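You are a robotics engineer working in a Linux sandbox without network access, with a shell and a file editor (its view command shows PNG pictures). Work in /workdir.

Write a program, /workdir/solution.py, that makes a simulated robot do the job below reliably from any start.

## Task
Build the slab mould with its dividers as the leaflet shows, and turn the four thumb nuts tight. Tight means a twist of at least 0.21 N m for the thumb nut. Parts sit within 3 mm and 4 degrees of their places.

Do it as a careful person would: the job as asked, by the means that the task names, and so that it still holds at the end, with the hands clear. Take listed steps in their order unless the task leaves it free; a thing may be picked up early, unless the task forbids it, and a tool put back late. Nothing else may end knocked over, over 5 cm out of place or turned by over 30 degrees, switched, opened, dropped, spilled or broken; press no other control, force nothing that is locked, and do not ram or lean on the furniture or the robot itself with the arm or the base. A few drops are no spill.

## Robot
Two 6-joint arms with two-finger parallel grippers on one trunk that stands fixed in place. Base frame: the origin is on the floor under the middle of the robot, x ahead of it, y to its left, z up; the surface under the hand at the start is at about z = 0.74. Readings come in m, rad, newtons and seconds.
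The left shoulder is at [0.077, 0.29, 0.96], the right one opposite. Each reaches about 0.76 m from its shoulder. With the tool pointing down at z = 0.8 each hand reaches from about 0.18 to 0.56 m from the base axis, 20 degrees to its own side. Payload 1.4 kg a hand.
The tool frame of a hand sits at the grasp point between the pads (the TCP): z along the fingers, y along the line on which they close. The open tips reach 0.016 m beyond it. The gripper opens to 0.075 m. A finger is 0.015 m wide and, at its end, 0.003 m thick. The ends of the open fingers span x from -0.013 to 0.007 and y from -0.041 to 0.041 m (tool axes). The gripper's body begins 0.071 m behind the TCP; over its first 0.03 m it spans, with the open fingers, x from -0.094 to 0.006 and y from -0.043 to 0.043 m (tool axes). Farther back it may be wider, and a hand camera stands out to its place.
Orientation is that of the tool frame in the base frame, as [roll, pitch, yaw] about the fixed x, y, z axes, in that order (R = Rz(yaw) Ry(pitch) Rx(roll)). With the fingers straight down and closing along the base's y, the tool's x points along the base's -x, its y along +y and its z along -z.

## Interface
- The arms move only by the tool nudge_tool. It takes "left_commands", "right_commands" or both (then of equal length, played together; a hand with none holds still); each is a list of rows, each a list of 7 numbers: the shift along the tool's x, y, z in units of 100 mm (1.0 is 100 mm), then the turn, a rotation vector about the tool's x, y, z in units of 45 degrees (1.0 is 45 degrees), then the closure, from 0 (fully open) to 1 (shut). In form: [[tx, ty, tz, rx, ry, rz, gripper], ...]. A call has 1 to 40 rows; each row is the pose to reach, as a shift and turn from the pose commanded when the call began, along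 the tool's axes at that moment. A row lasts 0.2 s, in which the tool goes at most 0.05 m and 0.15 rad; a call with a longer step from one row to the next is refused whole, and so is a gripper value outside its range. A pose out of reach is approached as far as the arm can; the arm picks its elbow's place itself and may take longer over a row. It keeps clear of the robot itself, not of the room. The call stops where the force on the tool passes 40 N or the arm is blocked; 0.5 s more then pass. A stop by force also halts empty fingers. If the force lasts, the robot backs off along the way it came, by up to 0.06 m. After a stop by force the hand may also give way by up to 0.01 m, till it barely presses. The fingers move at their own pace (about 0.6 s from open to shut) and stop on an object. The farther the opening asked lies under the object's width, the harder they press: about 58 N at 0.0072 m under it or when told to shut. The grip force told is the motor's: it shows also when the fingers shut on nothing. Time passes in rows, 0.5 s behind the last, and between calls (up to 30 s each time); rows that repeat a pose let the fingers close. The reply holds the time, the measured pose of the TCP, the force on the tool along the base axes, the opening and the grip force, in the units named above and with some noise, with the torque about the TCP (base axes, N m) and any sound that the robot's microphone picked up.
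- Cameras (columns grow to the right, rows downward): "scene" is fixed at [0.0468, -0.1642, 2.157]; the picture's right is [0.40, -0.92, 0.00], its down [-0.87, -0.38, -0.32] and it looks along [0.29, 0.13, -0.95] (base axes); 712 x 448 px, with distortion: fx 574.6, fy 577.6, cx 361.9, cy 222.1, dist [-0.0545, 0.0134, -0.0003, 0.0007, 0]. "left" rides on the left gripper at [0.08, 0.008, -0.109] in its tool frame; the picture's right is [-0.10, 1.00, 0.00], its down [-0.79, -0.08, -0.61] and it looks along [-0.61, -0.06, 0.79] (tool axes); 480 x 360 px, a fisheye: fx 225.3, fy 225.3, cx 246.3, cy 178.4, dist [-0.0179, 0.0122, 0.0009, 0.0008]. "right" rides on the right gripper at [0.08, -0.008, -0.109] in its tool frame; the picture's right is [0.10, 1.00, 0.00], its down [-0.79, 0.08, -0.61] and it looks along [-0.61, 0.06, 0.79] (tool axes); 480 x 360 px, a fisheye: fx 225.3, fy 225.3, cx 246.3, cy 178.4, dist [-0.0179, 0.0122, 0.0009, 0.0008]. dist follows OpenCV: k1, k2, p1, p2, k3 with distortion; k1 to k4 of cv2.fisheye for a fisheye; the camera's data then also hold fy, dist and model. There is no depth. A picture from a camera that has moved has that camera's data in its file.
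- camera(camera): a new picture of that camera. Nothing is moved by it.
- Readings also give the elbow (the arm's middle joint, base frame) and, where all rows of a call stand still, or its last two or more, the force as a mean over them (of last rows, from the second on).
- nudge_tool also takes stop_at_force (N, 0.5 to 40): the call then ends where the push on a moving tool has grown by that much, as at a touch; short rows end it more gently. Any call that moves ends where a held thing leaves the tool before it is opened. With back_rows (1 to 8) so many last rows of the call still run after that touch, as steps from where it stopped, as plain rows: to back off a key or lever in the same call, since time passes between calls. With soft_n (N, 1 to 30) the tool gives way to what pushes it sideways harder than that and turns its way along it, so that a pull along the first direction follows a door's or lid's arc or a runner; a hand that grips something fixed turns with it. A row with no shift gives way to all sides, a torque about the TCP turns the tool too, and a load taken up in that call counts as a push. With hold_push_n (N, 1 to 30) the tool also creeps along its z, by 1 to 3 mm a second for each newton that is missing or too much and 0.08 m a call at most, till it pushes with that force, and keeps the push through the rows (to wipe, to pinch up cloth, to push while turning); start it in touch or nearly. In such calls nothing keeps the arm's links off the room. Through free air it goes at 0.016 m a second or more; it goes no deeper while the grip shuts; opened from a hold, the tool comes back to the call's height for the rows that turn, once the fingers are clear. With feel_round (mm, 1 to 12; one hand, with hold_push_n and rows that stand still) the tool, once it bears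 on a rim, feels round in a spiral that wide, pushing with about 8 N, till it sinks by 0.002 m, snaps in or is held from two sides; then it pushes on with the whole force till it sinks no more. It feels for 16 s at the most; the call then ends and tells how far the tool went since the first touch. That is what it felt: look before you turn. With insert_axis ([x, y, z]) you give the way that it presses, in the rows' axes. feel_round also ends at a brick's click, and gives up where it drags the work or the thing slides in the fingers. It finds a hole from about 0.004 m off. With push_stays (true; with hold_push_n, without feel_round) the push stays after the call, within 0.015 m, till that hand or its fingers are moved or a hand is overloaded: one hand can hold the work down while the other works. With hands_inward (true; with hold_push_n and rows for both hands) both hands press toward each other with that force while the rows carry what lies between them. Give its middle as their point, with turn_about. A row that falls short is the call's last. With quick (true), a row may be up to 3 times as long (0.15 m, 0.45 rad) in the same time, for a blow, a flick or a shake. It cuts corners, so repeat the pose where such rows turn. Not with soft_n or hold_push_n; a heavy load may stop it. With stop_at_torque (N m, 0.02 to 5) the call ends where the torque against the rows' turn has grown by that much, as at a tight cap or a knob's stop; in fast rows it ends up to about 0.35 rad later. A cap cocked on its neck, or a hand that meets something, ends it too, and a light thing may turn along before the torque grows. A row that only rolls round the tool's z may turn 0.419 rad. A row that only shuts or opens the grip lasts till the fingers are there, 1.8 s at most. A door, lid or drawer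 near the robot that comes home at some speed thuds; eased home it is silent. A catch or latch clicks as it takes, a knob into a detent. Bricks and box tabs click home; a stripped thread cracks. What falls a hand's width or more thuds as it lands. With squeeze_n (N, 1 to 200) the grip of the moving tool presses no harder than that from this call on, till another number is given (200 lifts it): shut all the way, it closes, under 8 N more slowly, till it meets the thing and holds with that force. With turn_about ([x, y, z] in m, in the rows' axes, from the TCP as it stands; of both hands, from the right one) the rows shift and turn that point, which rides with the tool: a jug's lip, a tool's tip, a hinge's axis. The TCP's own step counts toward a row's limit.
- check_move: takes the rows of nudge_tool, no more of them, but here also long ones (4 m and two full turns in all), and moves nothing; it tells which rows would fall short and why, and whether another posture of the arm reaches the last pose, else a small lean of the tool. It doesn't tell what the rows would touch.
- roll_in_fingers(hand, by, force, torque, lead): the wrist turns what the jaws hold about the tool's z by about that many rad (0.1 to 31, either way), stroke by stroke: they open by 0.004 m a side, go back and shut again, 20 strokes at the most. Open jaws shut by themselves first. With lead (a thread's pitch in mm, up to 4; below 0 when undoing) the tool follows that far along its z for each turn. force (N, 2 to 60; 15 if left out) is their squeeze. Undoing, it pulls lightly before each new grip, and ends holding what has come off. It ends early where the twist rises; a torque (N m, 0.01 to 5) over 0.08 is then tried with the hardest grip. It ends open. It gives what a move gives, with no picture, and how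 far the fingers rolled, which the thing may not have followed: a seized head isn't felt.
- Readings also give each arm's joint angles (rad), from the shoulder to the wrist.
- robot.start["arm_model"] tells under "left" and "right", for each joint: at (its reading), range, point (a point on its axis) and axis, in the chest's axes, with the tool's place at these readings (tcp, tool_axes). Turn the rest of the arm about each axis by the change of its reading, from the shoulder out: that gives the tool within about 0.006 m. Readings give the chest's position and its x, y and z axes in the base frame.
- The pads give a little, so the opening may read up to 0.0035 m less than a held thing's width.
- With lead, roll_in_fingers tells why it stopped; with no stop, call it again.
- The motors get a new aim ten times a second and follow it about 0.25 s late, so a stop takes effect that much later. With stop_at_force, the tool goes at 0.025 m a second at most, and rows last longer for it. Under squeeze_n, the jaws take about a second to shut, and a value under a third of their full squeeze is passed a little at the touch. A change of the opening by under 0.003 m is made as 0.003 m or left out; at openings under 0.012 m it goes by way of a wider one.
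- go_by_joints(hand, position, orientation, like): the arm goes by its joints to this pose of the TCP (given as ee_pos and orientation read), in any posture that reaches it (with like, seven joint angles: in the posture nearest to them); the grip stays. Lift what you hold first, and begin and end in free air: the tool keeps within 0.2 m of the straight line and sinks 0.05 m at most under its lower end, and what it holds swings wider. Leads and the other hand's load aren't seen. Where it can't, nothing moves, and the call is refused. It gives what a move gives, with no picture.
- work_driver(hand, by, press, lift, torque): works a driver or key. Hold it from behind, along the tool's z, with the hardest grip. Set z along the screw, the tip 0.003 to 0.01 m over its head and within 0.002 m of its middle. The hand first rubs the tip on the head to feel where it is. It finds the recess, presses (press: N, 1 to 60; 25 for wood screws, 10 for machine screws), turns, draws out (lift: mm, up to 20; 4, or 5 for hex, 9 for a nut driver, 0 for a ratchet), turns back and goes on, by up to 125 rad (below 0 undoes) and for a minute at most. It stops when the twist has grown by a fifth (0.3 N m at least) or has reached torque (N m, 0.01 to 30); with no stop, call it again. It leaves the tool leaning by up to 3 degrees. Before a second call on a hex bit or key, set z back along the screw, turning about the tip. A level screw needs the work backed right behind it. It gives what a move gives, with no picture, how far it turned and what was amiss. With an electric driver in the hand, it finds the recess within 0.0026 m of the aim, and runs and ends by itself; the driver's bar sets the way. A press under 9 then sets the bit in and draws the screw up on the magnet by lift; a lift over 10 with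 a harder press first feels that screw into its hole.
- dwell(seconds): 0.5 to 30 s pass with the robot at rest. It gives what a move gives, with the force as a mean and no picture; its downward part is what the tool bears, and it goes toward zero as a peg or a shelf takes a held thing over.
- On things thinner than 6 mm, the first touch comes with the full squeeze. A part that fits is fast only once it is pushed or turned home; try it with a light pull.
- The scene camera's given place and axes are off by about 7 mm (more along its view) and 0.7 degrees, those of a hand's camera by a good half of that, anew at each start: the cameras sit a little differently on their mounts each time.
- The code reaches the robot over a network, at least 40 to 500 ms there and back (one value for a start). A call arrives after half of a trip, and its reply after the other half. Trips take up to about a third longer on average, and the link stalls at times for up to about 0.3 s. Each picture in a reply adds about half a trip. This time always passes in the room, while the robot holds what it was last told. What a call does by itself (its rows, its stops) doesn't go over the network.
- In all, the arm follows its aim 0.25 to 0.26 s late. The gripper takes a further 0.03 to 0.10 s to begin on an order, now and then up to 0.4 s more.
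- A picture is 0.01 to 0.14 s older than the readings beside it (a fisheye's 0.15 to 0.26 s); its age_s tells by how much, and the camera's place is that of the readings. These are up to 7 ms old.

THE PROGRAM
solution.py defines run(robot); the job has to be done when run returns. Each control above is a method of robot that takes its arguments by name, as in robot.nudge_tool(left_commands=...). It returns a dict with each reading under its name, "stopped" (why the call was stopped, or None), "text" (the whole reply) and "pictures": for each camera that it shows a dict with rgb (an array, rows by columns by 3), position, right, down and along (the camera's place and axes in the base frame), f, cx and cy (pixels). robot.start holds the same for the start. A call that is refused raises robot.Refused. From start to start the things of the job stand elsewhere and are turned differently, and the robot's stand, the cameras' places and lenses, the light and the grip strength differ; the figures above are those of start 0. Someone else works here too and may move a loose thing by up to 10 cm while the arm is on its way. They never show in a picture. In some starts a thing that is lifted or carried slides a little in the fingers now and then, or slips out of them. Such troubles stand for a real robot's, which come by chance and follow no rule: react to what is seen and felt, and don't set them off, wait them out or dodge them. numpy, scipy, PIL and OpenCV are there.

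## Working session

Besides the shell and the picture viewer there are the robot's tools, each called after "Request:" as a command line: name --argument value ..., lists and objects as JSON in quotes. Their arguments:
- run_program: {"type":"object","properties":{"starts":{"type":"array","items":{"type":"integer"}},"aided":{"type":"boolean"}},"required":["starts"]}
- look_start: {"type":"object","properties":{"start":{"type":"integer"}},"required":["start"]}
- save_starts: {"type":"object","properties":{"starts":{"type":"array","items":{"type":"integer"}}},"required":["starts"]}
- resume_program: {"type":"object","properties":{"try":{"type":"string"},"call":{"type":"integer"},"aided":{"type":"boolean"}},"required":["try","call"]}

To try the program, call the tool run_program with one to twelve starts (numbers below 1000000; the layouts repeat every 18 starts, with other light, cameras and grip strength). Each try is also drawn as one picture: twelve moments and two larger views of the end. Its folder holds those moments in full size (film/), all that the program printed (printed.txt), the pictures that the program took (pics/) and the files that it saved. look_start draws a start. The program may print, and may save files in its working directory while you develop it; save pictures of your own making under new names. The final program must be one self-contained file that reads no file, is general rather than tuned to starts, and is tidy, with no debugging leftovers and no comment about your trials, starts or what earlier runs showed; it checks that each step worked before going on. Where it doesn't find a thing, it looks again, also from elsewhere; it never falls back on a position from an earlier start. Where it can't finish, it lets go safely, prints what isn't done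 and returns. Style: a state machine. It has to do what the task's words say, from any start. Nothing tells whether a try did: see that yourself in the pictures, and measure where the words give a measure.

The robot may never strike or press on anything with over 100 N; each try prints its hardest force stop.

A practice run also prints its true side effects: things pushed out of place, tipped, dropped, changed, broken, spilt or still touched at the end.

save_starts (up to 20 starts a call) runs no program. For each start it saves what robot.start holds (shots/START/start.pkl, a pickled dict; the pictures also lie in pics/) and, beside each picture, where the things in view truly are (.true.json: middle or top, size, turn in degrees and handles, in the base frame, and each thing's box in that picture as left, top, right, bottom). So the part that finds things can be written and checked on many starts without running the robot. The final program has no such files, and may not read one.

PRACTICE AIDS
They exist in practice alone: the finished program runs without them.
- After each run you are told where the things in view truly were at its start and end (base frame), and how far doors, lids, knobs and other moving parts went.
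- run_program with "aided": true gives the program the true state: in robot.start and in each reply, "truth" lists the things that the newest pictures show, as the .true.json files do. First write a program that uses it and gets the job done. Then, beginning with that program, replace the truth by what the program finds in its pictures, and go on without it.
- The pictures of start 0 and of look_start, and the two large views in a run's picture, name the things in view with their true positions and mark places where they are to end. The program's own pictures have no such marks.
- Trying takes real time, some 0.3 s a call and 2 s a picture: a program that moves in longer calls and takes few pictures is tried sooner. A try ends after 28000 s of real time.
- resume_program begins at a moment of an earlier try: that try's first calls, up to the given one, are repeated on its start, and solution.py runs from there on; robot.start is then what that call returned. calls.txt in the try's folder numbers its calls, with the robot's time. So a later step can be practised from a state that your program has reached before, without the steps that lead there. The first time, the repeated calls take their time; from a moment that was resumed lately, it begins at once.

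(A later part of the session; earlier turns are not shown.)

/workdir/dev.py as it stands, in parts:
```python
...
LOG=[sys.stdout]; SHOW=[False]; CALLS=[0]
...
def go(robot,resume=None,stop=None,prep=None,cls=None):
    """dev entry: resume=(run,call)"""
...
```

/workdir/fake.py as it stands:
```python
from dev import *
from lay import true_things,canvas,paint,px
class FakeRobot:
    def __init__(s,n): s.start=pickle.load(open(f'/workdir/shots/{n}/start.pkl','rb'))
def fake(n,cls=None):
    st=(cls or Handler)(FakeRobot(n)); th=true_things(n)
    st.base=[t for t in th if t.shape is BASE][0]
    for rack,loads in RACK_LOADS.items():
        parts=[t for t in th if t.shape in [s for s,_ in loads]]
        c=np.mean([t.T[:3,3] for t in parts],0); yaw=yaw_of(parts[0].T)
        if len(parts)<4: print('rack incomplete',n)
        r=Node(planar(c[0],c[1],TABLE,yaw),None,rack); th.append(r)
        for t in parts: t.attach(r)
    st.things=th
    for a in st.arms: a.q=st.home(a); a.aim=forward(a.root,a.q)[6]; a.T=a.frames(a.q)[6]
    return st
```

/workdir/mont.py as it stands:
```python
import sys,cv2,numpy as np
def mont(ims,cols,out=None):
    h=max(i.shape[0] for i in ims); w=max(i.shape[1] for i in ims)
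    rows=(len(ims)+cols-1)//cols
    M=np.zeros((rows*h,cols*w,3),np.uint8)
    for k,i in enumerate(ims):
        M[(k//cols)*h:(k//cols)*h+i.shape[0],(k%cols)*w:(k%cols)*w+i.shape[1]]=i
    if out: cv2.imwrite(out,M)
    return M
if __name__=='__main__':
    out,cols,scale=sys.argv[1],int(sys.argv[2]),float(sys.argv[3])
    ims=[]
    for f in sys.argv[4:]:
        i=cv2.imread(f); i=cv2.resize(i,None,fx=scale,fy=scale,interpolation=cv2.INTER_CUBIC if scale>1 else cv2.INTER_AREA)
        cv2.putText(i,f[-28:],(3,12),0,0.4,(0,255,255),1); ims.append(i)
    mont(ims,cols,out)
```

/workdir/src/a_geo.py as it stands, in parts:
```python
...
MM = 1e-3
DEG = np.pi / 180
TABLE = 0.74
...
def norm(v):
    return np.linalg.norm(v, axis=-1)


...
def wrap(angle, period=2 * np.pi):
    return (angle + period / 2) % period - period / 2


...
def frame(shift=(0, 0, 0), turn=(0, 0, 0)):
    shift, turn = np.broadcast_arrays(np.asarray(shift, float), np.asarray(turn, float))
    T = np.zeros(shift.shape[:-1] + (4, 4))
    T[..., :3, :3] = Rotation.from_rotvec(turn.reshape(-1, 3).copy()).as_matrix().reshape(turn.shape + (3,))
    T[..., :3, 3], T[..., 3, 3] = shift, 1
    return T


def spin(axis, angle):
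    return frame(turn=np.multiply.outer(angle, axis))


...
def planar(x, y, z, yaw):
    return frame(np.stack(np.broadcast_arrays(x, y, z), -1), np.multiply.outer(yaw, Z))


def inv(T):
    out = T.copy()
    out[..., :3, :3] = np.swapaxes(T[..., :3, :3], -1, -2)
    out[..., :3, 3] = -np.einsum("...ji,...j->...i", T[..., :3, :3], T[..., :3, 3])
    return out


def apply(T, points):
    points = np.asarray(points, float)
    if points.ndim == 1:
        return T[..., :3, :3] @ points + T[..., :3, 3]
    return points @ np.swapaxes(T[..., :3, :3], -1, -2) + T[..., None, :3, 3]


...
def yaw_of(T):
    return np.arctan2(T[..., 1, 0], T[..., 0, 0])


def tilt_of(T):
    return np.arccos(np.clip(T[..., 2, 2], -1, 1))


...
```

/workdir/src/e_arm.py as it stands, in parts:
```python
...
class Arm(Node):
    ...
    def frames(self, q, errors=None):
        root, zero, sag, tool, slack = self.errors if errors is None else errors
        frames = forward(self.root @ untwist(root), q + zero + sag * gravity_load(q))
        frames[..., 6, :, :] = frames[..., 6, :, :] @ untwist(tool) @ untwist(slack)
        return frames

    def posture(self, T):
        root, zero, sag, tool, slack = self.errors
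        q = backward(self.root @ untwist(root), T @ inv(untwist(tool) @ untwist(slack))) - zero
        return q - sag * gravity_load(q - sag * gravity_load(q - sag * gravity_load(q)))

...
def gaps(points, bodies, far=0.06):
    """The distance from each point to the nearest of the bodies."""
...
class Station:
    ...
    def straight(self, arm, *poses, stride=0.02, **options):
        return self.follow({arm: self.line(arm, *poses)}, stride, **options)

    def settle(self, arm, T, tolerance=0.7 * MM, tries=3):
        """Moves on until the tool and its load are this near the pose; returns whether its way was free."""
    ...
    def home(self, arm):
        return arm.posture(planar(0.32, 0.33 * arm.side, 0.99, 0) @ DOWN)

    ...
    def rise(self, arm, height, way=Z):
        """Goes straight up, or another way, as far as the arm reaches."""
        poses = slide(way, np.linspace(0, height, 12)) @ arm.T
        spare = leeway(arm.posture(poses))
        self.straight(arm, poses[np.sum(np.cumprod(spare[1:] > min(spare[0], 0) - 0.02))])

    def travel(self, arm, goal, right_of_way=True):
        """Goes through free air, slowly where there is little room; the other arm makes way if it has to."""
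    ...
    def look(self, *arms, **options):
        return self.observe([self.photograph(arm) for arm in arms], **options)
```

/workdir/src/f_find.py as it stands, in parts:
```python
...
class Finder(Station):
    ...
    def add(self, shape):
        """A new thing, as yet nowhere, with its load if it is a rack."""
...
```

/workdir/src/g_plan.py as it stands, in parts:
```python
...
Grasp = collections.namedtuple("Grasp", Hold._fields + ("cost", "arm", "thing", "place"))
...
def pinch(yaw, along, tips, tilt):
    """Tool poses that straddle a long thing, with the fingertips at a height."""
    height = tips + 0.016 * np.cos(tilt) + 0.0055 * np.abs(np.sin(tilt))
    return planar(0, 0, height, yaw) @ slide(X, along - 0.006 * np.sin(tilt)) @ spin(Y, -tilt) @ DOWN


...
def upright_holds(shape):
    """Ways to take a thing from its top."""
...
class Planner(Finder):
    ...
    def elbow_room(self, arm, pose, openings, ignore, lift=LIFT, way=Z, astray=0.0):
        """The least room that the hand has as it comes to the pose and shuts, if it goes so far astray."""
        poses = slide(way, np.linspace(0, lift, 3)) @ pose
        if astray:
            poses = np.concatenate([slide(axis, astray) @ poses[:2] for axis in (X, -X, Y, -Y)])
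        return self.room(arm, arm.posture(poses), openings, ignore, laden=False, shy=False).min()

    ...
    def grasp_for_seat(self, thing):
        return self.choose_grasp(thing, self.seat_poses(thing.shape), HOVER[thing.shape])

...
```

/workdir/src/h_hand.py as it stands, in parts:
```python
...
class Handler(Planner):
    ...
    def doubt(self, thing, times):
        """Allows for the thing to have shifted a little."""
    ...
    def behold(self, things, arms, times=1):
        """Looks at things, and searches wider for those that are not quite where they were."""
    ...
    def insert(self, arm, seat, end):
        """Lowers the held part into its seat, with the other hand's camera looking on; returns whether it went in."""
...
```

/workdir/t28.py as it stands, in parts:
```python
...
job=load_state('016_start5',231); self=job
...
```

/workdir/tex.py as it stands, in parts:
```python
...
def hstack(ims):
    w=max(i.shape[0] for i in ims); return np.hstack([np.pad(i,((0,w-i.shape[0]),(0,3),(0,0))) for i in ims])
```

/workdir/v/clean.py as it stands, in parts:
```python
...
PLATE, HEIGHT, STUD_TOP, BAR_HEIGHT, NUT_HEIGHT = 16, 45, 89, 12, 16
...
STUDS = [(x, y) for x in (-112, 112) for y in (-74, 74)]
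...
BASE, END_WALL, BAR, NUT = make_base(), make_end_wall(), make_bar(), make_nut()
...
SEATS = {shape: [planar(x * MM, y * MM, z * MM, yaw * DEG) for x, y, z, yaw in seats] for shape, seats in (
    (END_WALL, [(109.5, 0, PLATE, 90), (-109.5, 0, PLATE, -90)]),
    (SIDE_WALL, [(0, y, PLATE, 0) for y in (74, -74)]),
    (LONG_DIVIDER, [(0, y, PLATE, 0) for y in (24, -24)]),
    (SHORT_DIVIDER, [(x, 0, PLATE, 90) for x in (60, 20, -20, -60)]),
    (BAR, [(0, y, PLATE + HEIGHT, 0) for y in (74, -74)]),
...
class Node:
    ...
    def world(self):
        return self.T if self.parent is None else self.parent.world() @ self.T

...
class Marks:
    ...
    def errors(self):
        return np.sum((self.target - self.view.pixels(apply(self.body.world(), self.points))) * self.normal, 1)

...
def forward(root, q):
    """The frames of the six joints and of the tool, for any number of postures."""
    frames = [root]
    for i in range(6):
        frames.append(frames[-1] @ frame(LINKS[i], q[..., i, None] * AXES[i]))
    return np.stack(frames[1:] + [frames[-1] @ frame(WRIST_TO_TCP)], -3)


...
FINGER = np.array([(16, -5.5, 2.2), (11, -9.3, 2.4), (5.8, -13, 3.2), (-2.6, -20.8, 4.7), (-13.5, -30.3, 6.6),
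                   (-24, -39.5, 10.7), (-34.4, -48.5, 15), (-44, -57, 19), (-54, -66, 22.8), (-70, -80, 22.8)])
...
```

```bash
cd /workdir; cat dry.sh t15.py; sed -n 270,404p src/g_plan.py; grep -n "def sigma" -A5 src/a_geo.py; grep -n "def ramp" -A3 src/a_geo.py
```

```text
export OMP_NUM_THREADS=1 OPENBLAS_NUM_THREADS=1; (python3 t15.py 0 1 2 3 4 5 6 7 8 > v/d0.txt 2>&1 & python3 t15.py 9 10 11 12 13 14 15 16 17 > v/d1.txt 2>&1; wait); tail -n 12 v/d0.txt v/d1.txt
# offline dry run of the planner on true layouts
from fake import *
LOG[0]=open('/dev/null','w')
def dry(n):
    st=fake(n,Job); st.first_places={t:t.world() for t in st.things}
    c=np.vstack([apply(t.world(),t.shape.filling(1)) for t in st.things])[:,:2]; st.patch=c.min(0),c.max(0)
    x,y=max((t.T[0,3],t.T[1,3]) for t in st.things if t.shape is BAR)
    st.obstacles=FURNITURE+[Node(frame((x+0.028,y,TABLE),(0,12*DEG,0)),shape=Shape('leaflet',boxes=[(0,99,-225,225,0,330)]))]
    ox,oy=np.round(st.base.T[:2,3]/0.05)*0.05-[0.45,0]
    for cx,cy,a,b,h in ((326,-465,72,44,28),(454,-467,100,72,28),(558,-469,45,20,70)):
        st.obstacles.append(Node(planar(cx*MM+ox,cy*MM+oy,TABLE,0),shape=Shape('clutter',boxes=[(-a/2-5,a/2+5,-b/2-5,b/2+5,0,h)])))
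    rng=np.random.default_rng(n+int(os.environ.get('SEED',0)))
    nut=st.add(NUT); far=float(os.environ.get('FAR',0)); sp=st.spots(nut,0.01); sp=sp[(sp[:,0,3]>x-0.1 if far else sp[:,0,3]<0.45)&(sp[:,0,3]<x+0.02)&(sp[:,2,3]<0.745)]; nut.T=sp[rng.integers(len(sp))] if n!=4 or 'SEED' in os.environ else planar(0.675,-0.06,TABLE,0); out0=f'nut@{nut.T[:2,3].round(2)}'
    for a in st.arms:
        a.errors[1]=rng.normal(0,1.7*DEG,6); a.errors[0]=rng.normal(0,sigma(2,0.3)); a.q=st.home(a); a.aim=forward(a.root,a.q)[6]; a.T=a.frames(a.q)[6]
    st.to_arrange=[st.base]+[t for t in st.things if t.shape in RACK_LOADS]
    out=[out0]; ims=[paint(canvas(),sorted(st.things,key=lambda t:t.world()[2,3]))]; slow=0
    def drag(thing,grasps,goal):
        out.append(f'drag {thing.shape.name} {((goal-thing.T)[:2,3]/MM).round()} {wrap(yaw_of(goal)-yaw_of(thing.T))/DEG:.0f} c{max(g.cost for g in grasps):.0f}'); thing.T=goal
    st.drag=drag; state='choose'
    try:
      for k in range(140):
        t0=time.time()
        if state in('choose','arrange','plan'):
            if state=='plan' and not st.loose(st.due()): out.append('(no more '+st.due().name+')'); break
            try: state=getattr(st,state)()
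            except Trouble as e:
                out.append(f'trouble {e}'); st.missing=[]; st.troubles+=1; st.restlessness=0.5*(st.troubles-1); state='choose'; st.goal=None
                if st.troubles>4: raise
            if not st.to_arrange and len(ims)==1: ims.append(paint(canvas(),sorted(st.things,key=lambda t:t.world()[2,3])))
        elif state=='pick':
            g=st.grasp; lean=norm(twist(inv(g.hold)@g.reach)[3:])/DEG
            direct=st.spot is None and abs(g.place[2,3]-g.thing.world()[2,3]-0.06)>1e-4
            if not direct or g.cost>3.5: out.append(f"{'stage ' if st.spot is not None else '' if direct else 'HANDOVER '}{g.thing.shape.name[:5]} {g.cost:.1f}"+(f' lean{lean:.0f}' if lean>1 else ''))
            if st.spot is None and not direct: g=g._replace(place=st.seat_poses(g.thing.shape)[0])
            g.thing.parent,g.thing.T=(None,g.place) if st.spot is not None else (st.base,inv(st.base.world())@g.place); state='choose'; st.spot=None
            if g.thing.parent: st.advanced()
        elif state=='fetch':
            b=st.part; a,sw,o=st.goal; out.append(f'hook {b.shape.name[:5]} {a.hand[0]} {wrap(yaw_of(o)-yaw_of(b.T))/DEG:.0f} p{180-tilt_of(sw[0])/DEG:.0f}'); b.T=o; out[-1]+=f' @{o[:2,3].round(3)}'; ims.append(paint(canvas(),sorted(st.things,key=lambda t:t.world()[2,3]))); st.goal=None; state='choose'
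        elif state=='screw':
            nut=st.slack_nuts()[0]; a,s=st.choose_strokes(nut); st.twists[nut]=1
            out.append(f'{len(s)*5}/{180-tilt_of(s[0])/DEG:.0f}'); state='choose'
        else: break
        slow=max(slow,time.time()-t0)
    except Trouble as e: out.append(f'TROUBLE {e}')
    print(n,f'[{slow:.0f}s]',state,' | '.join(out),flush=True); cv2.imwrite(f'v/dry{n}.png',mont(ims,3))
for n in map(int,sys.argv[1:]): dry(n)
            if self.way_is_free(self.base, goals[i]):
                return goals[i]
        return None

    def movable_nuts(self):
        return [nut for nut in self.loose(NUT) if nut not in self.left_lying and self.restlessness < 3]

    def way_is_free(self, thing, goal):
        """Whether the thing can slide to the goal without meeting anything that cannot be put aside."""
        room = self.clearance(thing, between(thing.world(), goal, np.linspace(0, 1, 7)), self.movable_nuts())
        return room.min() > min(room[0] - 0.002, 0.012) and room[-1] > 0.014

    def load_ease(self, rack, poses):
        """The leeway in reaching for the farthest part of the rack, at each of its poses."""
        least = [np.full(len(poses), 0.3)]
        for part in self.members(rack):
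            holds = upright_holds(part.shape)
            tools = (poses @ part.T)[:, None] @ holds.reach[holds.awkward < 3][::3]
            least.append(np.max([self.ease(arm, tools).max(1) for arm in self.arms], 0))
        return np.min(least, 0)

    def rack_goal(self, rack):
        """A place near by from which all of the rack's load can be taken to the mould, or None if it stands well."""
        def bother(pose):
            with supposing(rack, pose):
                kinds = [list(kind) for _, kind in itertools.groupby(parts, lambda part: part.shape)]
                return max(cost_of(grasp) for kind in kinds for grasp in self.pair_off(kind)) - 15 * self.load_ease(rack, pose[None])[0]

        T, parts, first = rack.world(), self.members(rack), self.first_places[rack]
        best = (bother(T) - 2, None)
        x, y, turn = grid(np.arange(-0.04, 0.001, 0.008), np.arange(-0.03, 0.031, 0.01), np.arange(-24, 25, 4) * DEG)
        goals = planar(T[0, 3] + x, T[1, 3] + y, TABLE, yaw_of(T) + turn)
        near = (norm((goals - first)[:, :2, 3]) < RACK_SHIFT) & (np.abs(wrap(yaw_of(goals) - yaw_of(first))) < RACK_TURN)
        goals = goals[near][np.argsort((np.hypot(x, y) + 0.1 * np.abs(turn))[near] - self.load_ease(rack, goals[near]))]
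        for goal in itertools.islice((goal for goal in goals if self.way_is_free(rack, goal)), 0, 24, 3):
            if best[0] < 0:
                break
            best = min(best, (bother(goal), goal), key=lambda option: option[0])
        return best[1]

    def choose_handles(self, thing, goal):
        """Grasps by which to slide the thing to the goal: the base by its two near studs, a rack by one of its parts."""
        def grasp(handle, arms=None):
            return self.choose_grasp(handle, (goal @ inv(thing.T) @ handle.world())[None], arms=arms)

        if thing is self.base:
            studs = sorted((Node(frame((x * MM, y * MM, 0)), thing, STUD) for x, y in STUDS), key=lambda stud: stud.world()[0, 3])
            grasps = [grasp(stud, [arm]) for stud, arm in zip(sorted(studs[:2], key=lambda stud: -stud.world()[1, 3]), self.arms)]
            return grasps if all(grasps) else []
        parts = sorted(self.members(thing), key=lambda part: part.world()[0, 3])
        return list(itertools.islice(filter(None, map(grasp, parts)), 1))

    def nuts_in_way(self, thing, goal):
        way = [Node(T @ inv(thing.world()) @ node.world(), shape=node.shape)
               for T in between(thing.world(), goal, np.linspace(0, 1, 6)) for node in self.family(thing)]
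        return [nut for nut in self.movable_nuts()
                if gaps(nut.T[:3, 3], way) < min(gaps(nut.T[:3, 3], self.family(thing)) - 0.002, 0.026)], way

    def grasp_for_parking(self, part, way, distance=0.02):
        """A grasp that puts the part aside, so far from the way: on a roomy spot near by, or else on a tighter one."""
        for margin, least in ((0.022, 0.2), (0.014, 0.1), (0.008, -0.2)):
            spots = self.spots(part, margin)
            spots = spots[(gaps(spots[:, :3, 3], way, 0.2) > distance + margin) & (spots[:, 2, 3] < TABLE + MM)]
            spots = spots[np.max([self.ease(arm, raised(spots, 0.02) @ DOWN) for arm in self.arms], 0) > least][:150]
            grasp = len(spots) and self.choose_grasp(part, spots, extra=2 * norm((spots - part.world())[:, :3, 3]))
            if grasp:
                return grasp
        return None

    def swings(self, part):
        """Ways to swing one end of a long part nearer, as (footing, end, motions); the handiest outcome first."""
        footing = planar(*apply(part.T, part.shape.middle)[:2], TABLE, wrap(yaw_of(part.T) + np.pi / 2, np.pi) - np.pi / 2)
        options = []
        for end in (-1, 1):
            pivot, cost = footing @ slide(X, -0.89 * end * part.shape.high[0]), 30
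            for angle in np.arange(44, 7, -6) * DEG:
                swing = pivot @ spin(Z, np.linspace(0, -end * angle, 5)) @ inv(pivot)
                if self.clearance(part, swing[2:] @ part.T).min() > 0.003:
                    with supposing(part, swing[-1] @ part.T):
                        grasp = self.grasp_for_seat(part) if part.shape is BAR and self.stands(part) else self.grasp_for_hand_over(part)
                    cost = grasp.cost + 5 * angle if grasp else max(cost, 15) + 1
                    options.append((cost, footing, end, swing))
        return [option[1:] for option in sorted(options, key=lambda option: option[0])]

    def pulls(self, nut):
        """Ways to pull a nut straight nearer, in the form of swings."""
        x, y, _ = min((nut.T[:3, 3] - arm.root[:3, 3] for arm in self.arms), key=norm)
        for distance, aside in itertools.product((0.07, 0.05, 0.03), np.array([0, 15, -15, 30, -30]) * DEG):
            footing = planar(*apply(nut.T, NUT.middle)[:2], TABLE, np.arctan2(y, x) + aside - np.pi / 2)
            pull = slide(footing[:3, 1], np.linspace(0, -distance, 5))
            if self.clearance(nut, pull[1:] @ nut.T).min() > 0.003:
                yield footing, 0, pull

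    def choose_hook(self, part):
        """(arm, tool poses, the part's new pose) to draw a far part nearer with a fingertip behind it, or None."""
        corners = apply(part.world(), part.shape.points)
        if part.parent or apply(part.world(), part.shape.filling(1))[:, 2].min() > TABLE + 0.003:
            return None
        along, aside, pitch, righting, roll = grid(np.linspace(0.4, 0.8, 5), np.arange(-40, 41, 10) * DEG,
                                                   np.arange(15, 56, 5) * DEG, [0, 15 * DEG], np.arange(-105, 106, 15) * DEG)
        awkward = ((aside / 0.5) ** 2 + (pitch / 0.7) ** 2 + ((aside - roll) % np.pi - np.pi / 2) ** 2
                   * (9 if part.shape is NUT else 1) + ((along - 0.65) / 0.24) ** 2)
        hands = spin(Y, np.outer(np.linspace(0, 1, 5), righting) - pitch) @ DOWN @ spin(Z, roll) @ slide(Z, -0.016)
        for (footing, end, swing), arm in itertools.product((self.pulls if part.shape is NUT else self.swings)(part), self.arms):
            length, width, height = apply(inv(footing), corners).max(0)
            tips = footing @ planar(end * along * length, width + 0.006, max(height - 0.0065, 0.0025), np.pi / 2 + aside)
            tools = swing[:, None] @ tips @ hands
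            ease = self.ease(arm, tools[::2], 0.03).min(0)
            some = np.flatnonzero(ease > LEEWAY)
            for i in some[np.argsort(awkward[some] + 0.1 / np.minimum(ease[some], 0.4))[:100]]:
                if self.room(arm, arm.posture(tools[:, i]), [0], [part], shy=False).min() > -0.0005:
                    return arm, inv(part.T) @ tools[:, i], swing[-1] @ part.T
        return None

    def choose_strokes(self, nut):
        """An arm, if it can be a well bent one, and tool poses in the base's frame for a stroke that tightens the nut."""
        yaws, best = np.arange(144) * -5 * DEG, (0, None, None)
        for arm, tilt in itertools.product(self.arms, np.arange(0, 41, 8) * DEG):
            poses = frame(nut.T[:3, 3] * [1, 1, 0]) @ pinch(yaws, 0.0, (NUT_SEAT + 6.5) * MM, tilt)
            tools = self.base.world() @ poses
            q, good = arm.posture(tools), self.ease(arm, tools, 0.02) > 0.06
            good[good] = self.room(arm, q[good], (thickness(NUT), NUT_OPENING), [nut], laden=False, shy=False) > 0
            for bend in (0.8, 0.6, 0.35):
                for usable, run in itertools.groupby(range(len(yaws)), (good & (q[:, 2] > bend)).__getitem__):
                    run = list(run)
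                    swing = np.abs(np.diff(q[run, :5], axis=0)).sum(0).max()
                    worth = usable * len(run) * bend ** 2 * np.exp(-2 * tilt) / (1 + swing / 2)
                    if worth > best[0] and len(run) > 6:
                        best = (worth, arm, poses[run])
        if best[1] is None:
            raise Trouble("no hand can turn the thumb nut")
        return best[1:]

    # ------------------------------------------------------------ viewpoints

112:def sigma(shift, turn):
113-    """Six standard deviations from mm and degrees."""
114-    return np.concatenate([np.broadcast_to(shift, 3) * MM, np.broadcast_to(turn, 3) * DEG])
115-
116-
117-def as_seen_from(T, doubt):
40:def ramp(value, low, high):
41-    return np.clip((value - low) / (high - low), 0, 1)
42-
43-
```

```bash
cd /workdir; export OMP_NUM_THREADS=1 OPENBLAS_NUM_THREADS=1; cat > t61.py <<'E'
from fake import *
LOG[0]=open('/dev/null','w')
def scene(nutxy,seed):
    st=fake(11,Job); st.base.T=planar(0.39,0.062,TABLE,-91*DEG); st.patch=np.array([0.25,-0.3]),np.array([0.62,0.45])
    nut=st.add(NUT); rng=np.random.default_rng(seed)
    for shape,seats in SEATS.items():
        for t,seat in zip([t for t in st.things if t.shape is shape],seats): t.parent,t.T=st.base,seat
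    nut=min((t for t in st.things if t.shape is NUT),key=lambda t:norm(t.world()[:2,3]-[0.464,-0.05])); nut.parent,nut.T=None,planar(*nutxy,TABLE,0)
    for a in st.arms:
        a.errors[1]=rng.normal(0,1.7*DEG,6); a.q=st.home(a); a.aim=forward(a.root,a.q)[6]; a.T=a.frames(a.q)[6]
    return st,nut
zs=np.linspace(16,-70,87); far=np.interp(-zs,-FINGER[:,0],FINGER[:,1]); th=np.interp(-zs,-FINGER[:,0],FINGER[:,2])
def dense(st,g):
    P=np.array([(x,s*y,z) for z,f,t in zip(zs,far,th) for x in np.linspace(f,min(8.3,18-.8*z),int(-f/3)+3) for s in(-1,1) for y in np.linspace(g.span/2/MM,g.opening/2/MM+t,10)])*MM
    P=apply(g.thing.world()@g.reach,P); d=gaps(P,[t for t in st.things if t.shape is not NUT]).min()
    for n in st.things:
        if n.shape is NUT and n is not g.thing:
            L=apply(inv(n.world()),P); a=np.c_[norm(L[:,:2])-.0142,np.abs(L[:,2]-.008)-.008]; d=min(d,(norm(np.maximum(a,0))+np.minimum(a.max(1),0)).min())
    return d
if __name__=='__main__':
  for xy in ((0.27,0.205),(0.265,0.19),(0.28,0.22),(0.26,0.16),(0.265,0.08)):
    for seed in range(3):
        st,nut=scene(xy,seed); g=st.grasp_for_seat(nut)
        print(xy,seed,g and (g.arm.hand,round(g.cost,1),'tilt',round(180-tilt_of(g.hold)/DEG),'yaw',round(yaw_of(nut.T@g.hold)/DEG),'dense',round(dense(st,g)/MM,1),'model',round(st.elbow_room(g.arm,nut.T@g.reach,(g.span,g.opening),[nut])/MM,1)))
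E
python3 t61.py
```

```text
(0.27, 0.205) 0 ('left', np.float64(1.7), 'tilt', 35, 'yaw', 100, 'dense', np.float64(4.6), 'model', np.float64(3.8))
(0.27, 0.205) 1 ('left', np.float64(1.8), 'tilt', 35, 'yaw', 100, 'dense', np.float64(4.6), 'model', np.float64(3.8))
(0.27, 0.205) 2 ('left', np.float64(1.8), 'tilt', 35, 'yaw', 100, 'dense', np.float64(4.6), 'model', np.float64(3.8))
(0.265, 0.19) 0 ('left', np.float64(5.2), 'tilt', 45, 'yaw', 100, 'dense', np.float64(3.4), 'model', np.float64(3.0))
(0.265, 0.19) 1 ('left', np.float64(5.2), 'tilt', 25, 'yaw', -100, 'dense', np.float64(2.2), 'model', np.float64(2.9))
(0.265, 0.19) 2 ('left', np.float64(5.0), 'tilt', 25, 'yaw', -100, 'dense', np.float64(2.2), 'model', np.float64(2.9))
(0.28, 0.22) 0 ('left', np.float64(1.1), 'tilt', 25, 'yaw', 100, 'dense', np.float64(4.5), 'model', np.float64(3.7))
(0.28, 0.22) 1 ('left', np.float64(1.1), 'tilt', 25, 'yaw', 100, 'dense', np.float64(4.5), 'model', np.float64(3.7))
(0.28, 0.22) 2 ('left', np.float64(1.1), 'tilt', 25, 'yaw', 100, 'dense', np.float64(4.5), 'model', np.float64(3.7))
(0.26, 0.16) 0 ('right', np.float64(3.6), 'tilt', 10, 'yaw', -20, 'dense', np.float64(13.7), 'model', np.float64(3.7))
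(0.26, 0.16) 1 ('right', np.float64(3.7), 'tilt', 10, 'yaw', -20, 'dense', np.float64(13.7), 'model', np.float64(3.7))
(0.26, 0.16) 2 ('right', np.float64(3.7), 'tilt', 10, 'yaw', -20, 'dense', np.float64(13.7), 'model', np.float64(3.7))
(0.265, 0.08) 0 ('right', np.float64(3.6), 'tilt', 10, 'yaw', -20, 'dense', np.float64(8.9), 'model', np.float64(3.7))
(0.265, 0.08) 1 ('right', np.float64(3.7), 'tilt', 10, 'yaw', -20, 'dense', np.float64(8.9), 'model', np.float64(3.7))
(0.265, 0.08) 2 ('right', np.float64(3.7), 'tilt', 10, 'yaw', -20, 'dense', np.float64(8.9), 'model', np.float64(3.7))
```

```bash
cd /workdir; export OMP_NUM_THREADS=1 OPENBLAS_NUM_THREADS=1; cat > t62.py <<'E'
from t61 import *
st,nut=scene((0.27,0.205),0); H=upright_holds(NUT); arm=st.arms[0]
for yaw in (108,112,116,118,120,124,128):
  for tilt in (25,30):
    hold=pinch(np.array([yaw*DEG+np.pi]),0.0,4*MM,np.array([tilt*DEG]))[0]
    if abs(wrap(yaw_of(hold)-yaw*DEG))>1: hold=pinch(np.array([yaw*DEG]),0.0,4*MM,np.array([tilt*DEG]))[0]
    g=Grasp(0,hold,hold,Z,0.028,0.05,0,arm,nut,None)
    print(yaw,tilt,Rotation.from_matrix((nut.T@hold)[:3,:3]).as_euler('xyz').round(2),'dense',round(dense(st,g)/MM,1),'model',round(st.elbow_room(arm,nut.T@hold,(g.span,g.opening),[nut])/MM,1), round(st.elbow_room(arm,nut.T@hold,(g.span,g.opening),[nut],astray=0.004)/MM,1))
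E
python3 t62.py; ls runs/035_start209/pics; python3 - <<'E'
import cv2,glob,numpy as np
f=sorted(glob.glob('/workdir/runs/035_start209/pics/*.png'))
L=cv2.imread([x for x in f if 'left' in x][-1]); S=cv2.imread([x for x in f if 'scene' in x][-1]);R=cv2.imread([x for x in f if 'right' in x][-1])
g=lambda im:((im/255)**0.6*255).astype('u1')
cv2.imwrite('/workdir/v/a.png',np.hstack([cv2.resize(g(L[60:300,120:400]),(700,600),interpolation=cv2.INTER_CUBIC),cv2.resize(g(R[0:240,200:480]),(700,600),interpolation=cv2.INTER_CUBIC)]))
E
```

```text
108 25 [3.14 0.44 1.88] dense -2.0 model -1.3 -5.1
108 30 [3.14 0.52 1.88] dense 4.1 model 2.9 0.7
112 25 [3.14 0.44 1.95] dense -0.3 model -1.1 -2.5
112 30 [3.14 0.52 1.95] dense 6.5 model 3.8 1.5
116 25 [3.14 0.44 2.02] dense 1.8 model 2.0 -2.0
116 30 [3.14 0.52 2.02] dense 8.6 model 3.8 3.7
118 25 [3.14 0.44 2.06] dense 2.6 model 2.7 -0.5
118 30 [3.14 0.52 2.06] dense 9.6 model 3.8 0.1
120 25 [3.14 0.44 2.09] dense 3.6 model 3.0 -1.0
120 30 [3.14 0.52 2.09] dense 10.6 model -0.4 -4.4
124 25 [3.14 0.44 2.16] dense 5.3 model -5.3 -9.3
124 30 [3.14 0.52 2.16] dense 12.3 model -9.2 -13.2
128 25 [3.14 0.44 2.23] dense 6.7 model -13.1 -17.1
128 30 [3.14 0.52 2.23] dense 13.8 model -17.3 -21.3
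807_left.json
807_left.png
808_scene.json
808_scene.png
809_right.json
809_right.png
```

View /workdir/v/a.png

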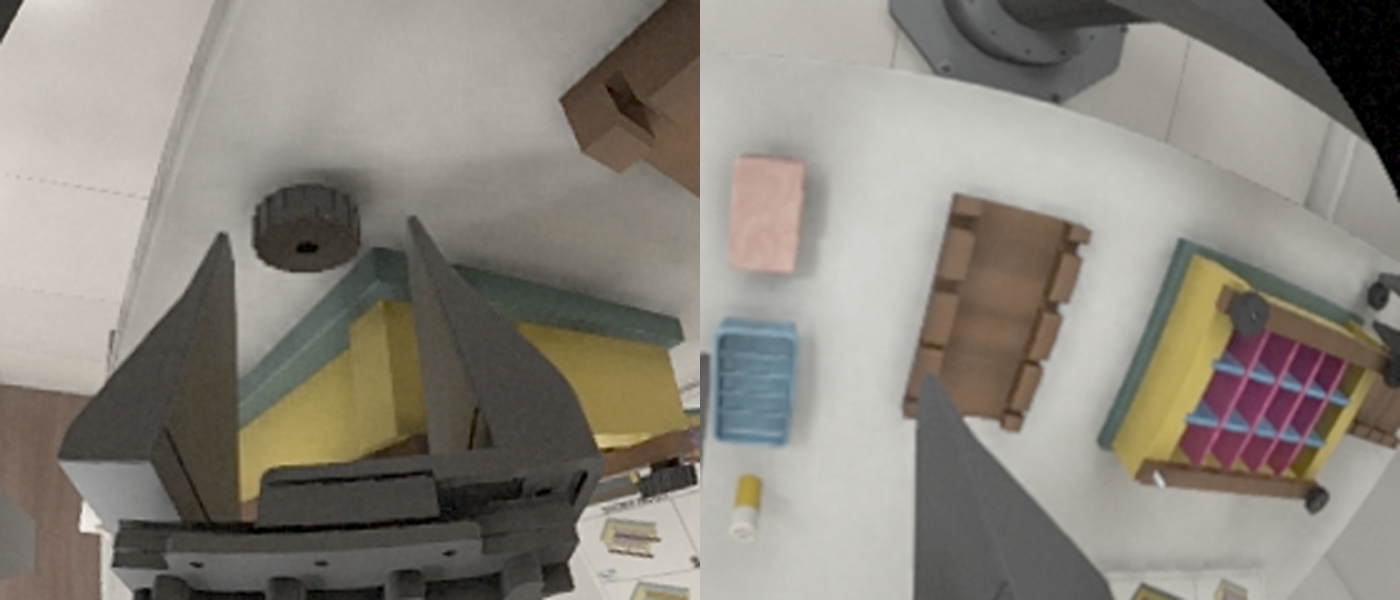

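```bash
cd /workdir; grep -n "== " runs/032_start162/log.txt | sed -n 1,24p | tr '\n' ';'; cat > probe.py <<'E'
import sys
sys.path.insert(0,'/workdir')
from dev import *
def probe(job):
    arm=job.arms[1]; job.travel(job.arms[0],job.home(job.arms[0]))
    stud=min((apply(job.base.world(),np.array([x,y,STUD_TOP])*MM) for x,y in STUDS),key=lambda p:p[0]+p[1])
    local=apply(inv(job.base.world()),stud)
    for opening,y in ((0.0,0),(0.03,19),(0.03,27)):
        for x in (-25,-35,-45,-55,-65,-75):
            if y==27 and x>-40: continue
            def pose(z):
                top=apply(job.base.world(),local)
                return frame(top)@spin(Z,105*DEG)@frame(turn=(np.pi,0,0))@spin(Z,np.pi)@frame(-np.array([x,y,z])*MM)
            model=np.interp(-x-3,-FINGER[:,1],FINGER[:,0])
            arm.opening=opening
            if x==-25 or (y==27 and x==-45):
                if arm.T[2,3]<0.88: job.rise(arm,0.88-arm.T[2,3])
                job.travel(arm,arm.posture(pose(35)))
            job.straight(arm,pose(model+32)); job.behold([job.base],[arm]); job.settle(arm,pose(model+22))
            cut=job.straight(arm,pose(max(model-5,-68)),stride=0.0015,stop_at_force=3)
            job.doubt(job.base,1); job.look(arm)
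            p=apply(inv(arm.T)@job.base.world(),local)/MM
            print(opening,'stud top in tool',p.round(1),'model z',round(np.interp(-p[0]-3,-FINGER[:,1],FINGER[:,0]),1),'cut',bool(cut),job.reply['right_wrist_force'],flush=True)
            job.rise(arm,0.03)
    job.state=None
def run(robot):
    go(robot,resume=('032_start162',CALL),prep=probe)
E
python3 - <<'E'
from dev import *
T=spin(Z,105*DEG)@frame(turn=(np.pi,0,0))@spin(Z,np.pi); print(T.round(2))
E
```

```text
1:[0] == survey t 0.0;117:[13] == choose t 16.4;118:[13] == arrange t 16.4;120:[13] == pick t 16.4;128:[22] == carry t 46.9;129:[22] == put_down t 46.9;135:[30] == choose t 57.7;136:[30] == arrange t 57.7;148:[48] == choose t 81.0;149:[48] == arrange t 81.0;150:[48] == choose t 81.0;151:[48] == arrange t 81.0;152:[48] == choose t 81.0;153:[48] == plan t 81.0;154:[48] == pick t 81.0;161:[56] == carry t 95.9;162:[56] == fit t 95.9;173:[73] == check t 120.9;176:[75] == choose t 120.9;177:[75] == plan t 120.9;178:[75] == pick t 120.9;186:[84] == carry t 136.1;187:[84] == put_down t 136.1;192:[93] == choose t 147.8;[[ 0.26 -0.97  0.    0.  ]
 [-0.97 -0.26  0.    0.  ]
 [ 0.   -0.   -1.    0.  ]
 [ 0.    0.    0.    1.  ]]
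```

```bash
cd /workdir; sed 's/CALL/48/' probe.py > solution.py
```

```text
(no output)
```

Request:
resume_program --try "runs/032_start162" --call 48 --aided true

```text
start 162: the program ran to its end; ended at 240 s after 118 calls; force stops 0; side effects: none; picture: runs/036_start162/film.png
truly, at the start (base frame, m): slab mould base middle [0.457, -0.002, 0.784], turned -90.0 degrees; grooved end wall middle [0.522, 0.196, 0.762], turned 170.0 degrees; side wall middle [0.437, -0.3, 0.768], turned -69.0 degrees; long divider middle [0.52, -0.267, 0.768], turned -69.0 degrees; clamp bar middle [0.591, -0.007, 0.746], turned -89.0 degrees; grooved end wall middle [0.57, 0.3, 0.762], turned -179.0 degrees; side wall middle [0.479, -0.284, 0.768], turned -69.0 degrees; long divider middle [0.562, -0.251, 0.768], turned -69.0 degrees; clamp bar middle [0.628, 0.0, 0.746], turned -90.0 degrees; short divider middle [0.353, 0.296, 0.768], turned -7.0 degrees; short divider middle [0.348, 0.256, 0.768], turned -7.0 degrees; short divider middle [0.344, 0.216, 0.768], turned -7.0 degrees; short divider middle [0.339, 0.177, 0.768], turned -7.0 degrees; thumb nut middle [0.279, -0.025, 0.748], turned -43.0 degrees; thumb nut middle [0.304, -0.233, 0.748], turned -83.0 degrees; thumb nut middle [0.248, -0.136, 0.748], turned -173.0 degrees
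truly, at the end (base frame, m): slab mould base middle [0.418, 0.006, 0.784], turned -90.0 degrees; grooved end wall middle [0.522, 0.196, 0.762], turned 170.0 degrees; side wall middle [0.437, -0.3, 0.768], turned -69.0 degrees; long divider middle [0.52, -0.267, 0.768], turned -69.0 degrees; clamp bar middle [0.591, -0.007, 0.746], turned -89.0 degrees; grooved end wall middle [0.57, 0.3, 0.762], turned -179.0 degrees; side wall middle [0.479, -0.284, 0.768], turned -69.0 degrees; long divider middle [0.562, -0.251, 0.768], turned -69.0 degrees; clamp bar middle [0.628, 0.0, 0.746], turned -90.0 degrees; short divider middle [0.353, 0.296, 0.768], turned -7.0 degrees; short divider middle [0.348, 0.256, 0.768], turned -7.0 degrees; short divider middle [0.344, 0.216, 0.768], turned -7.0 degrees; short divider middle [0.339, 0.177, 0.768], turned -7.0 degrees; thumb nut middle [0.279, -0.025, 0.748], turned -43.0 degrees; thumb nut middle [0.304, -0.233, 0.748], turned -83.0 degrees; thumb nut middle [0.248, -0.136, 0.748], turned -173.0 degrees
0.0 stud top in tool [-23.8   0.5  -0.4] model z -2.6 cut True [-0.3, -0.2, -0.1]
0.0 stud top in tool [-36.3   0.1 -13.8] model z -16.9 cut True [0.2, 0.6, 0.1]
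0.0 stud top in tool [-45.3  -0.6 -23.8] model z -27.2 cut True [1.0, 0.3, 0.4]
0.0 stud top in tool [-55.4  -0.6 -34.4] model z -38.8 cut True [0.2, 1.0, 1.6]
0.0 stud top in tool [-65.6  -0.  -41.5] model z -50.2 cut True [-1.8, -0.3, 0.7]
0.0 stud top in tool [-75.2  -0.5 -46.5] model z -61.1 cut True [0.2, -0.1, 1.4]
0.03 stud top in tool [-24.9  18.9  -1.8] model z -3.9 cut True [-0.1, -0.1, 0.5]
0.03 stud top in tool [-36.4  18.2 -13.7] model z -17.1 cut True [0.2, 0.5, 0.0]
0.03 stud top in tool [-45.9  19.4 -23.9] model z -27.9 cut True [-0.7, 0.3, 0.2]
0.03 stud top in tool [-56.1  19.  -32.5] model z -39.6 cut True [-0.2, 0.1, 0.3]
0.03 stud top in tool [-66.1  20.3 -39.1] model z -50.8 cut True [-0.5, -0.6, 0.2]
0.03 stud top in tool [-76.5  18.7 -43.3] model z -62.6 cut True [1.0, 0.1, 1.7]
0.03 stud top in tool [-44.   30.8 -25.9] model z -25.8 cut True [0.2, 0.3, -0.4]
0.03 stud top in tool [-55.7  28.3 -32.1] model z -39.2 cut True [0.5, 0.1, -0.5]
0.03 stud top in tool [-65.6  27.4 -39. ] model z -50.3 cut True [0.1, -0.1, 0.5]
0.03 stud top in tool [-75.   27.9 -42.6] model z -60.9 cut True [0.6, -0.8, 0.9]
```

```bash
cd /workdir; python3 - <<'E'
s=open('probe.py').read()
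s=s.replace("for opening,y in ((0.0,0),(0.03,19),(0.03,27)):\n        for x in (-25,-35,-45,-55,-65,-75):\n            if y==27 and x>-40: continue",
"for opening,y,xs in ((0.03,20,(-83,-91,-99)),(0.03,35,(-50,-65,-80,-90)),(0.03,42,(-65,-85)),(0.03,0,(-30,-60,-85)),(0.0,0,(-85,-93))):\n        for x in xs:")
s=s.replace("model=np.interp(-x-3,-FINGER[:,1],FINGER[:,0])","model=max(np.interp(-x-3,-FINGER[:,1],FINGER[:,0]),-52)")
s=s.replace("if x==-25 or (y==27 and x==-45):","if x==xs[0]:").replace("pose(max(model-5,-68))","pose(-68)")
open('solution.py','w').write(s.replace('CALL','48'))
E
```

```text
(no output)
```

Request:
resume_program --try "runs/032_start162" --call 48 --aided true

```text
start 162: the program ran to its end; ended at 262 s after 113 calls; force stops 0; side effects: none; picture: runs/037_start162/film.png
truly, at the start (base frame, m): slab mould base middle [0.457, -0.002, 0.784], turned -90.0 degrees; grooved end wall middle [0.522, 0.196, 0.762], turned 170.0 degrees; side wall middle [0.437, -0.3, 0.768], turned -69.0 degrees; long divider middle [0.52, -0.267, 0.768], turned -69.0 degrees; clamp bar middle [0.591, -0.007, 0.746], turned -89.0 degrees; grooved end wall middle [0.57, 0.3, 0.762], turned -179.0 degrees; side wall middle [0.479, -0.284, 0.768], turned -69.0 degrees; long divider middle [0.562, -0.251, 0.768], turned -69.0 degrees; clamp bar middle [0.628, 0.0, 0.746], turned -90.0 degrees; short divider middle [0.353, 0.296, 0.768], turned -7.0 degrees; short divider middle [0.348, 0.256, 0.768], turned -7.0 degrees; short divider middle [0.344, 0.216, 0.768], turned -7.0 degrees; short divider middle [0.339, 0.177, 0.768], turned -7.0 degrees; thumb nut middle [0.279, -0.025, 0.748], turned -43.0 degrees; thumb nut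 middle [0.304, -0.233, 0.748], turned -83.0 degrees; thumb nut middle [0.248, -0.136, 0.748], turned -173.0 degrees
truly, at the end (base frame, m): slab mould base middle [0.418, 0.005, 0.784], turned -90.0 degrees; grooved end wall middle [0.522, 0.196, 0.762], turned 170.0 degrees; side wall middle [0.437, -0.3, 0.768], turned -69.0 degrees; long divider middle [0.52, -0.267, 0.768], turned -69.0 degrees; clamp bar middle [0.591, -0.007, 0.746], turned -89.0 degrees; grooved end wall middle [0.57, 0.3, 0.762], turned -179.0 degrees; side wall middle [0.479, -0.284, 0.768], turned -69.0 degrees; long divider middle [0.562, -0.251, 0.768], turned -69.0 degrees; clamp bar middle [0.628, 0.0, 0.746], turned -90.0 degrees; short divider middle [0.353, 0.296, 0.768], turned -7.0 degrees; short divider middle [0.348, 0.256, 0.768], turned -7.0 degrees; short divider middle [0.344, 0.216, 0.768], turned -7.0 degrees; short divider middle [0.339, 0.177, 0.768], turned -7.0 degrees; thumb nut middle [0.279, -0.025, 0.748], turned -43.0 degrees; thumb nut middle [0.304, -0.233, 0.748], turned -83.0 degrees; thumb nut middle [0.248, -0.136, 0.748], turned -173.0 degrees
0.03 stud top in tool [-82.9  21.7 -45.6] model z -69.9 cut True [0.4, -0.1, 1.1]
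0.03 stud top in tool [-91.2  20.3 -47.8] model z -70.0 cut True [0.1, 1.1, 0.8]
0.03 stud top in tool [-100.2   20.7  -67.6] model z -70.0 cut False [-0.1, -0.5, -0.3]
0.03 stud top in tool [-51.2  35.8 -48.6] model z -34.0 cut True [-0.8, 0.7, 1.2]
0.03 stud top in tool [-65.   38.  -43.8] model z -49.6 cut True [1.3, 0.7, -0.4]
0.03 stud top in tool [-80.   35.2 -44.5] model z -66.6 cut True [0.2, 0.2, 1.8]
0.03 stud top in tool [-90.4  35.2 -47.9] model z -70.0 cut True [1.1, 0.2, 1.5]
0.03 stud top in tool [-63.6  43.9 -66.7] model z -48.0 cut False [-0.9, -1.4, 0.2]
0.03 stud top in tool [-84.7  43.8 -67. ] model z -70.0 cut False [0.2, 0.8, 0.2]
0.03 stud top in tool [-30.7   0.1 -54.5] model z -10.6 cut True [0.2, 0.4, 2.5]
0.03 stud top in tool [-60.1  -0.1 -61.2] model z -44.1 cut True [-0.8, 1.0, 1.6]
0.03 stud top in tool [-85.5  -0.4 -61. ] model z -70.0 cut True [1.1, 0.7, 1.8]
0.0 stud top in tool [-84.8  -0.5 -61. ] model z -70.0 cut True [-0.2, 0.1, 2.0]
0.0 stud top in tool [-93.4  -0.7 -61. ] model z -70.0 cut True [-0.2, 0.1, 1.8]
```

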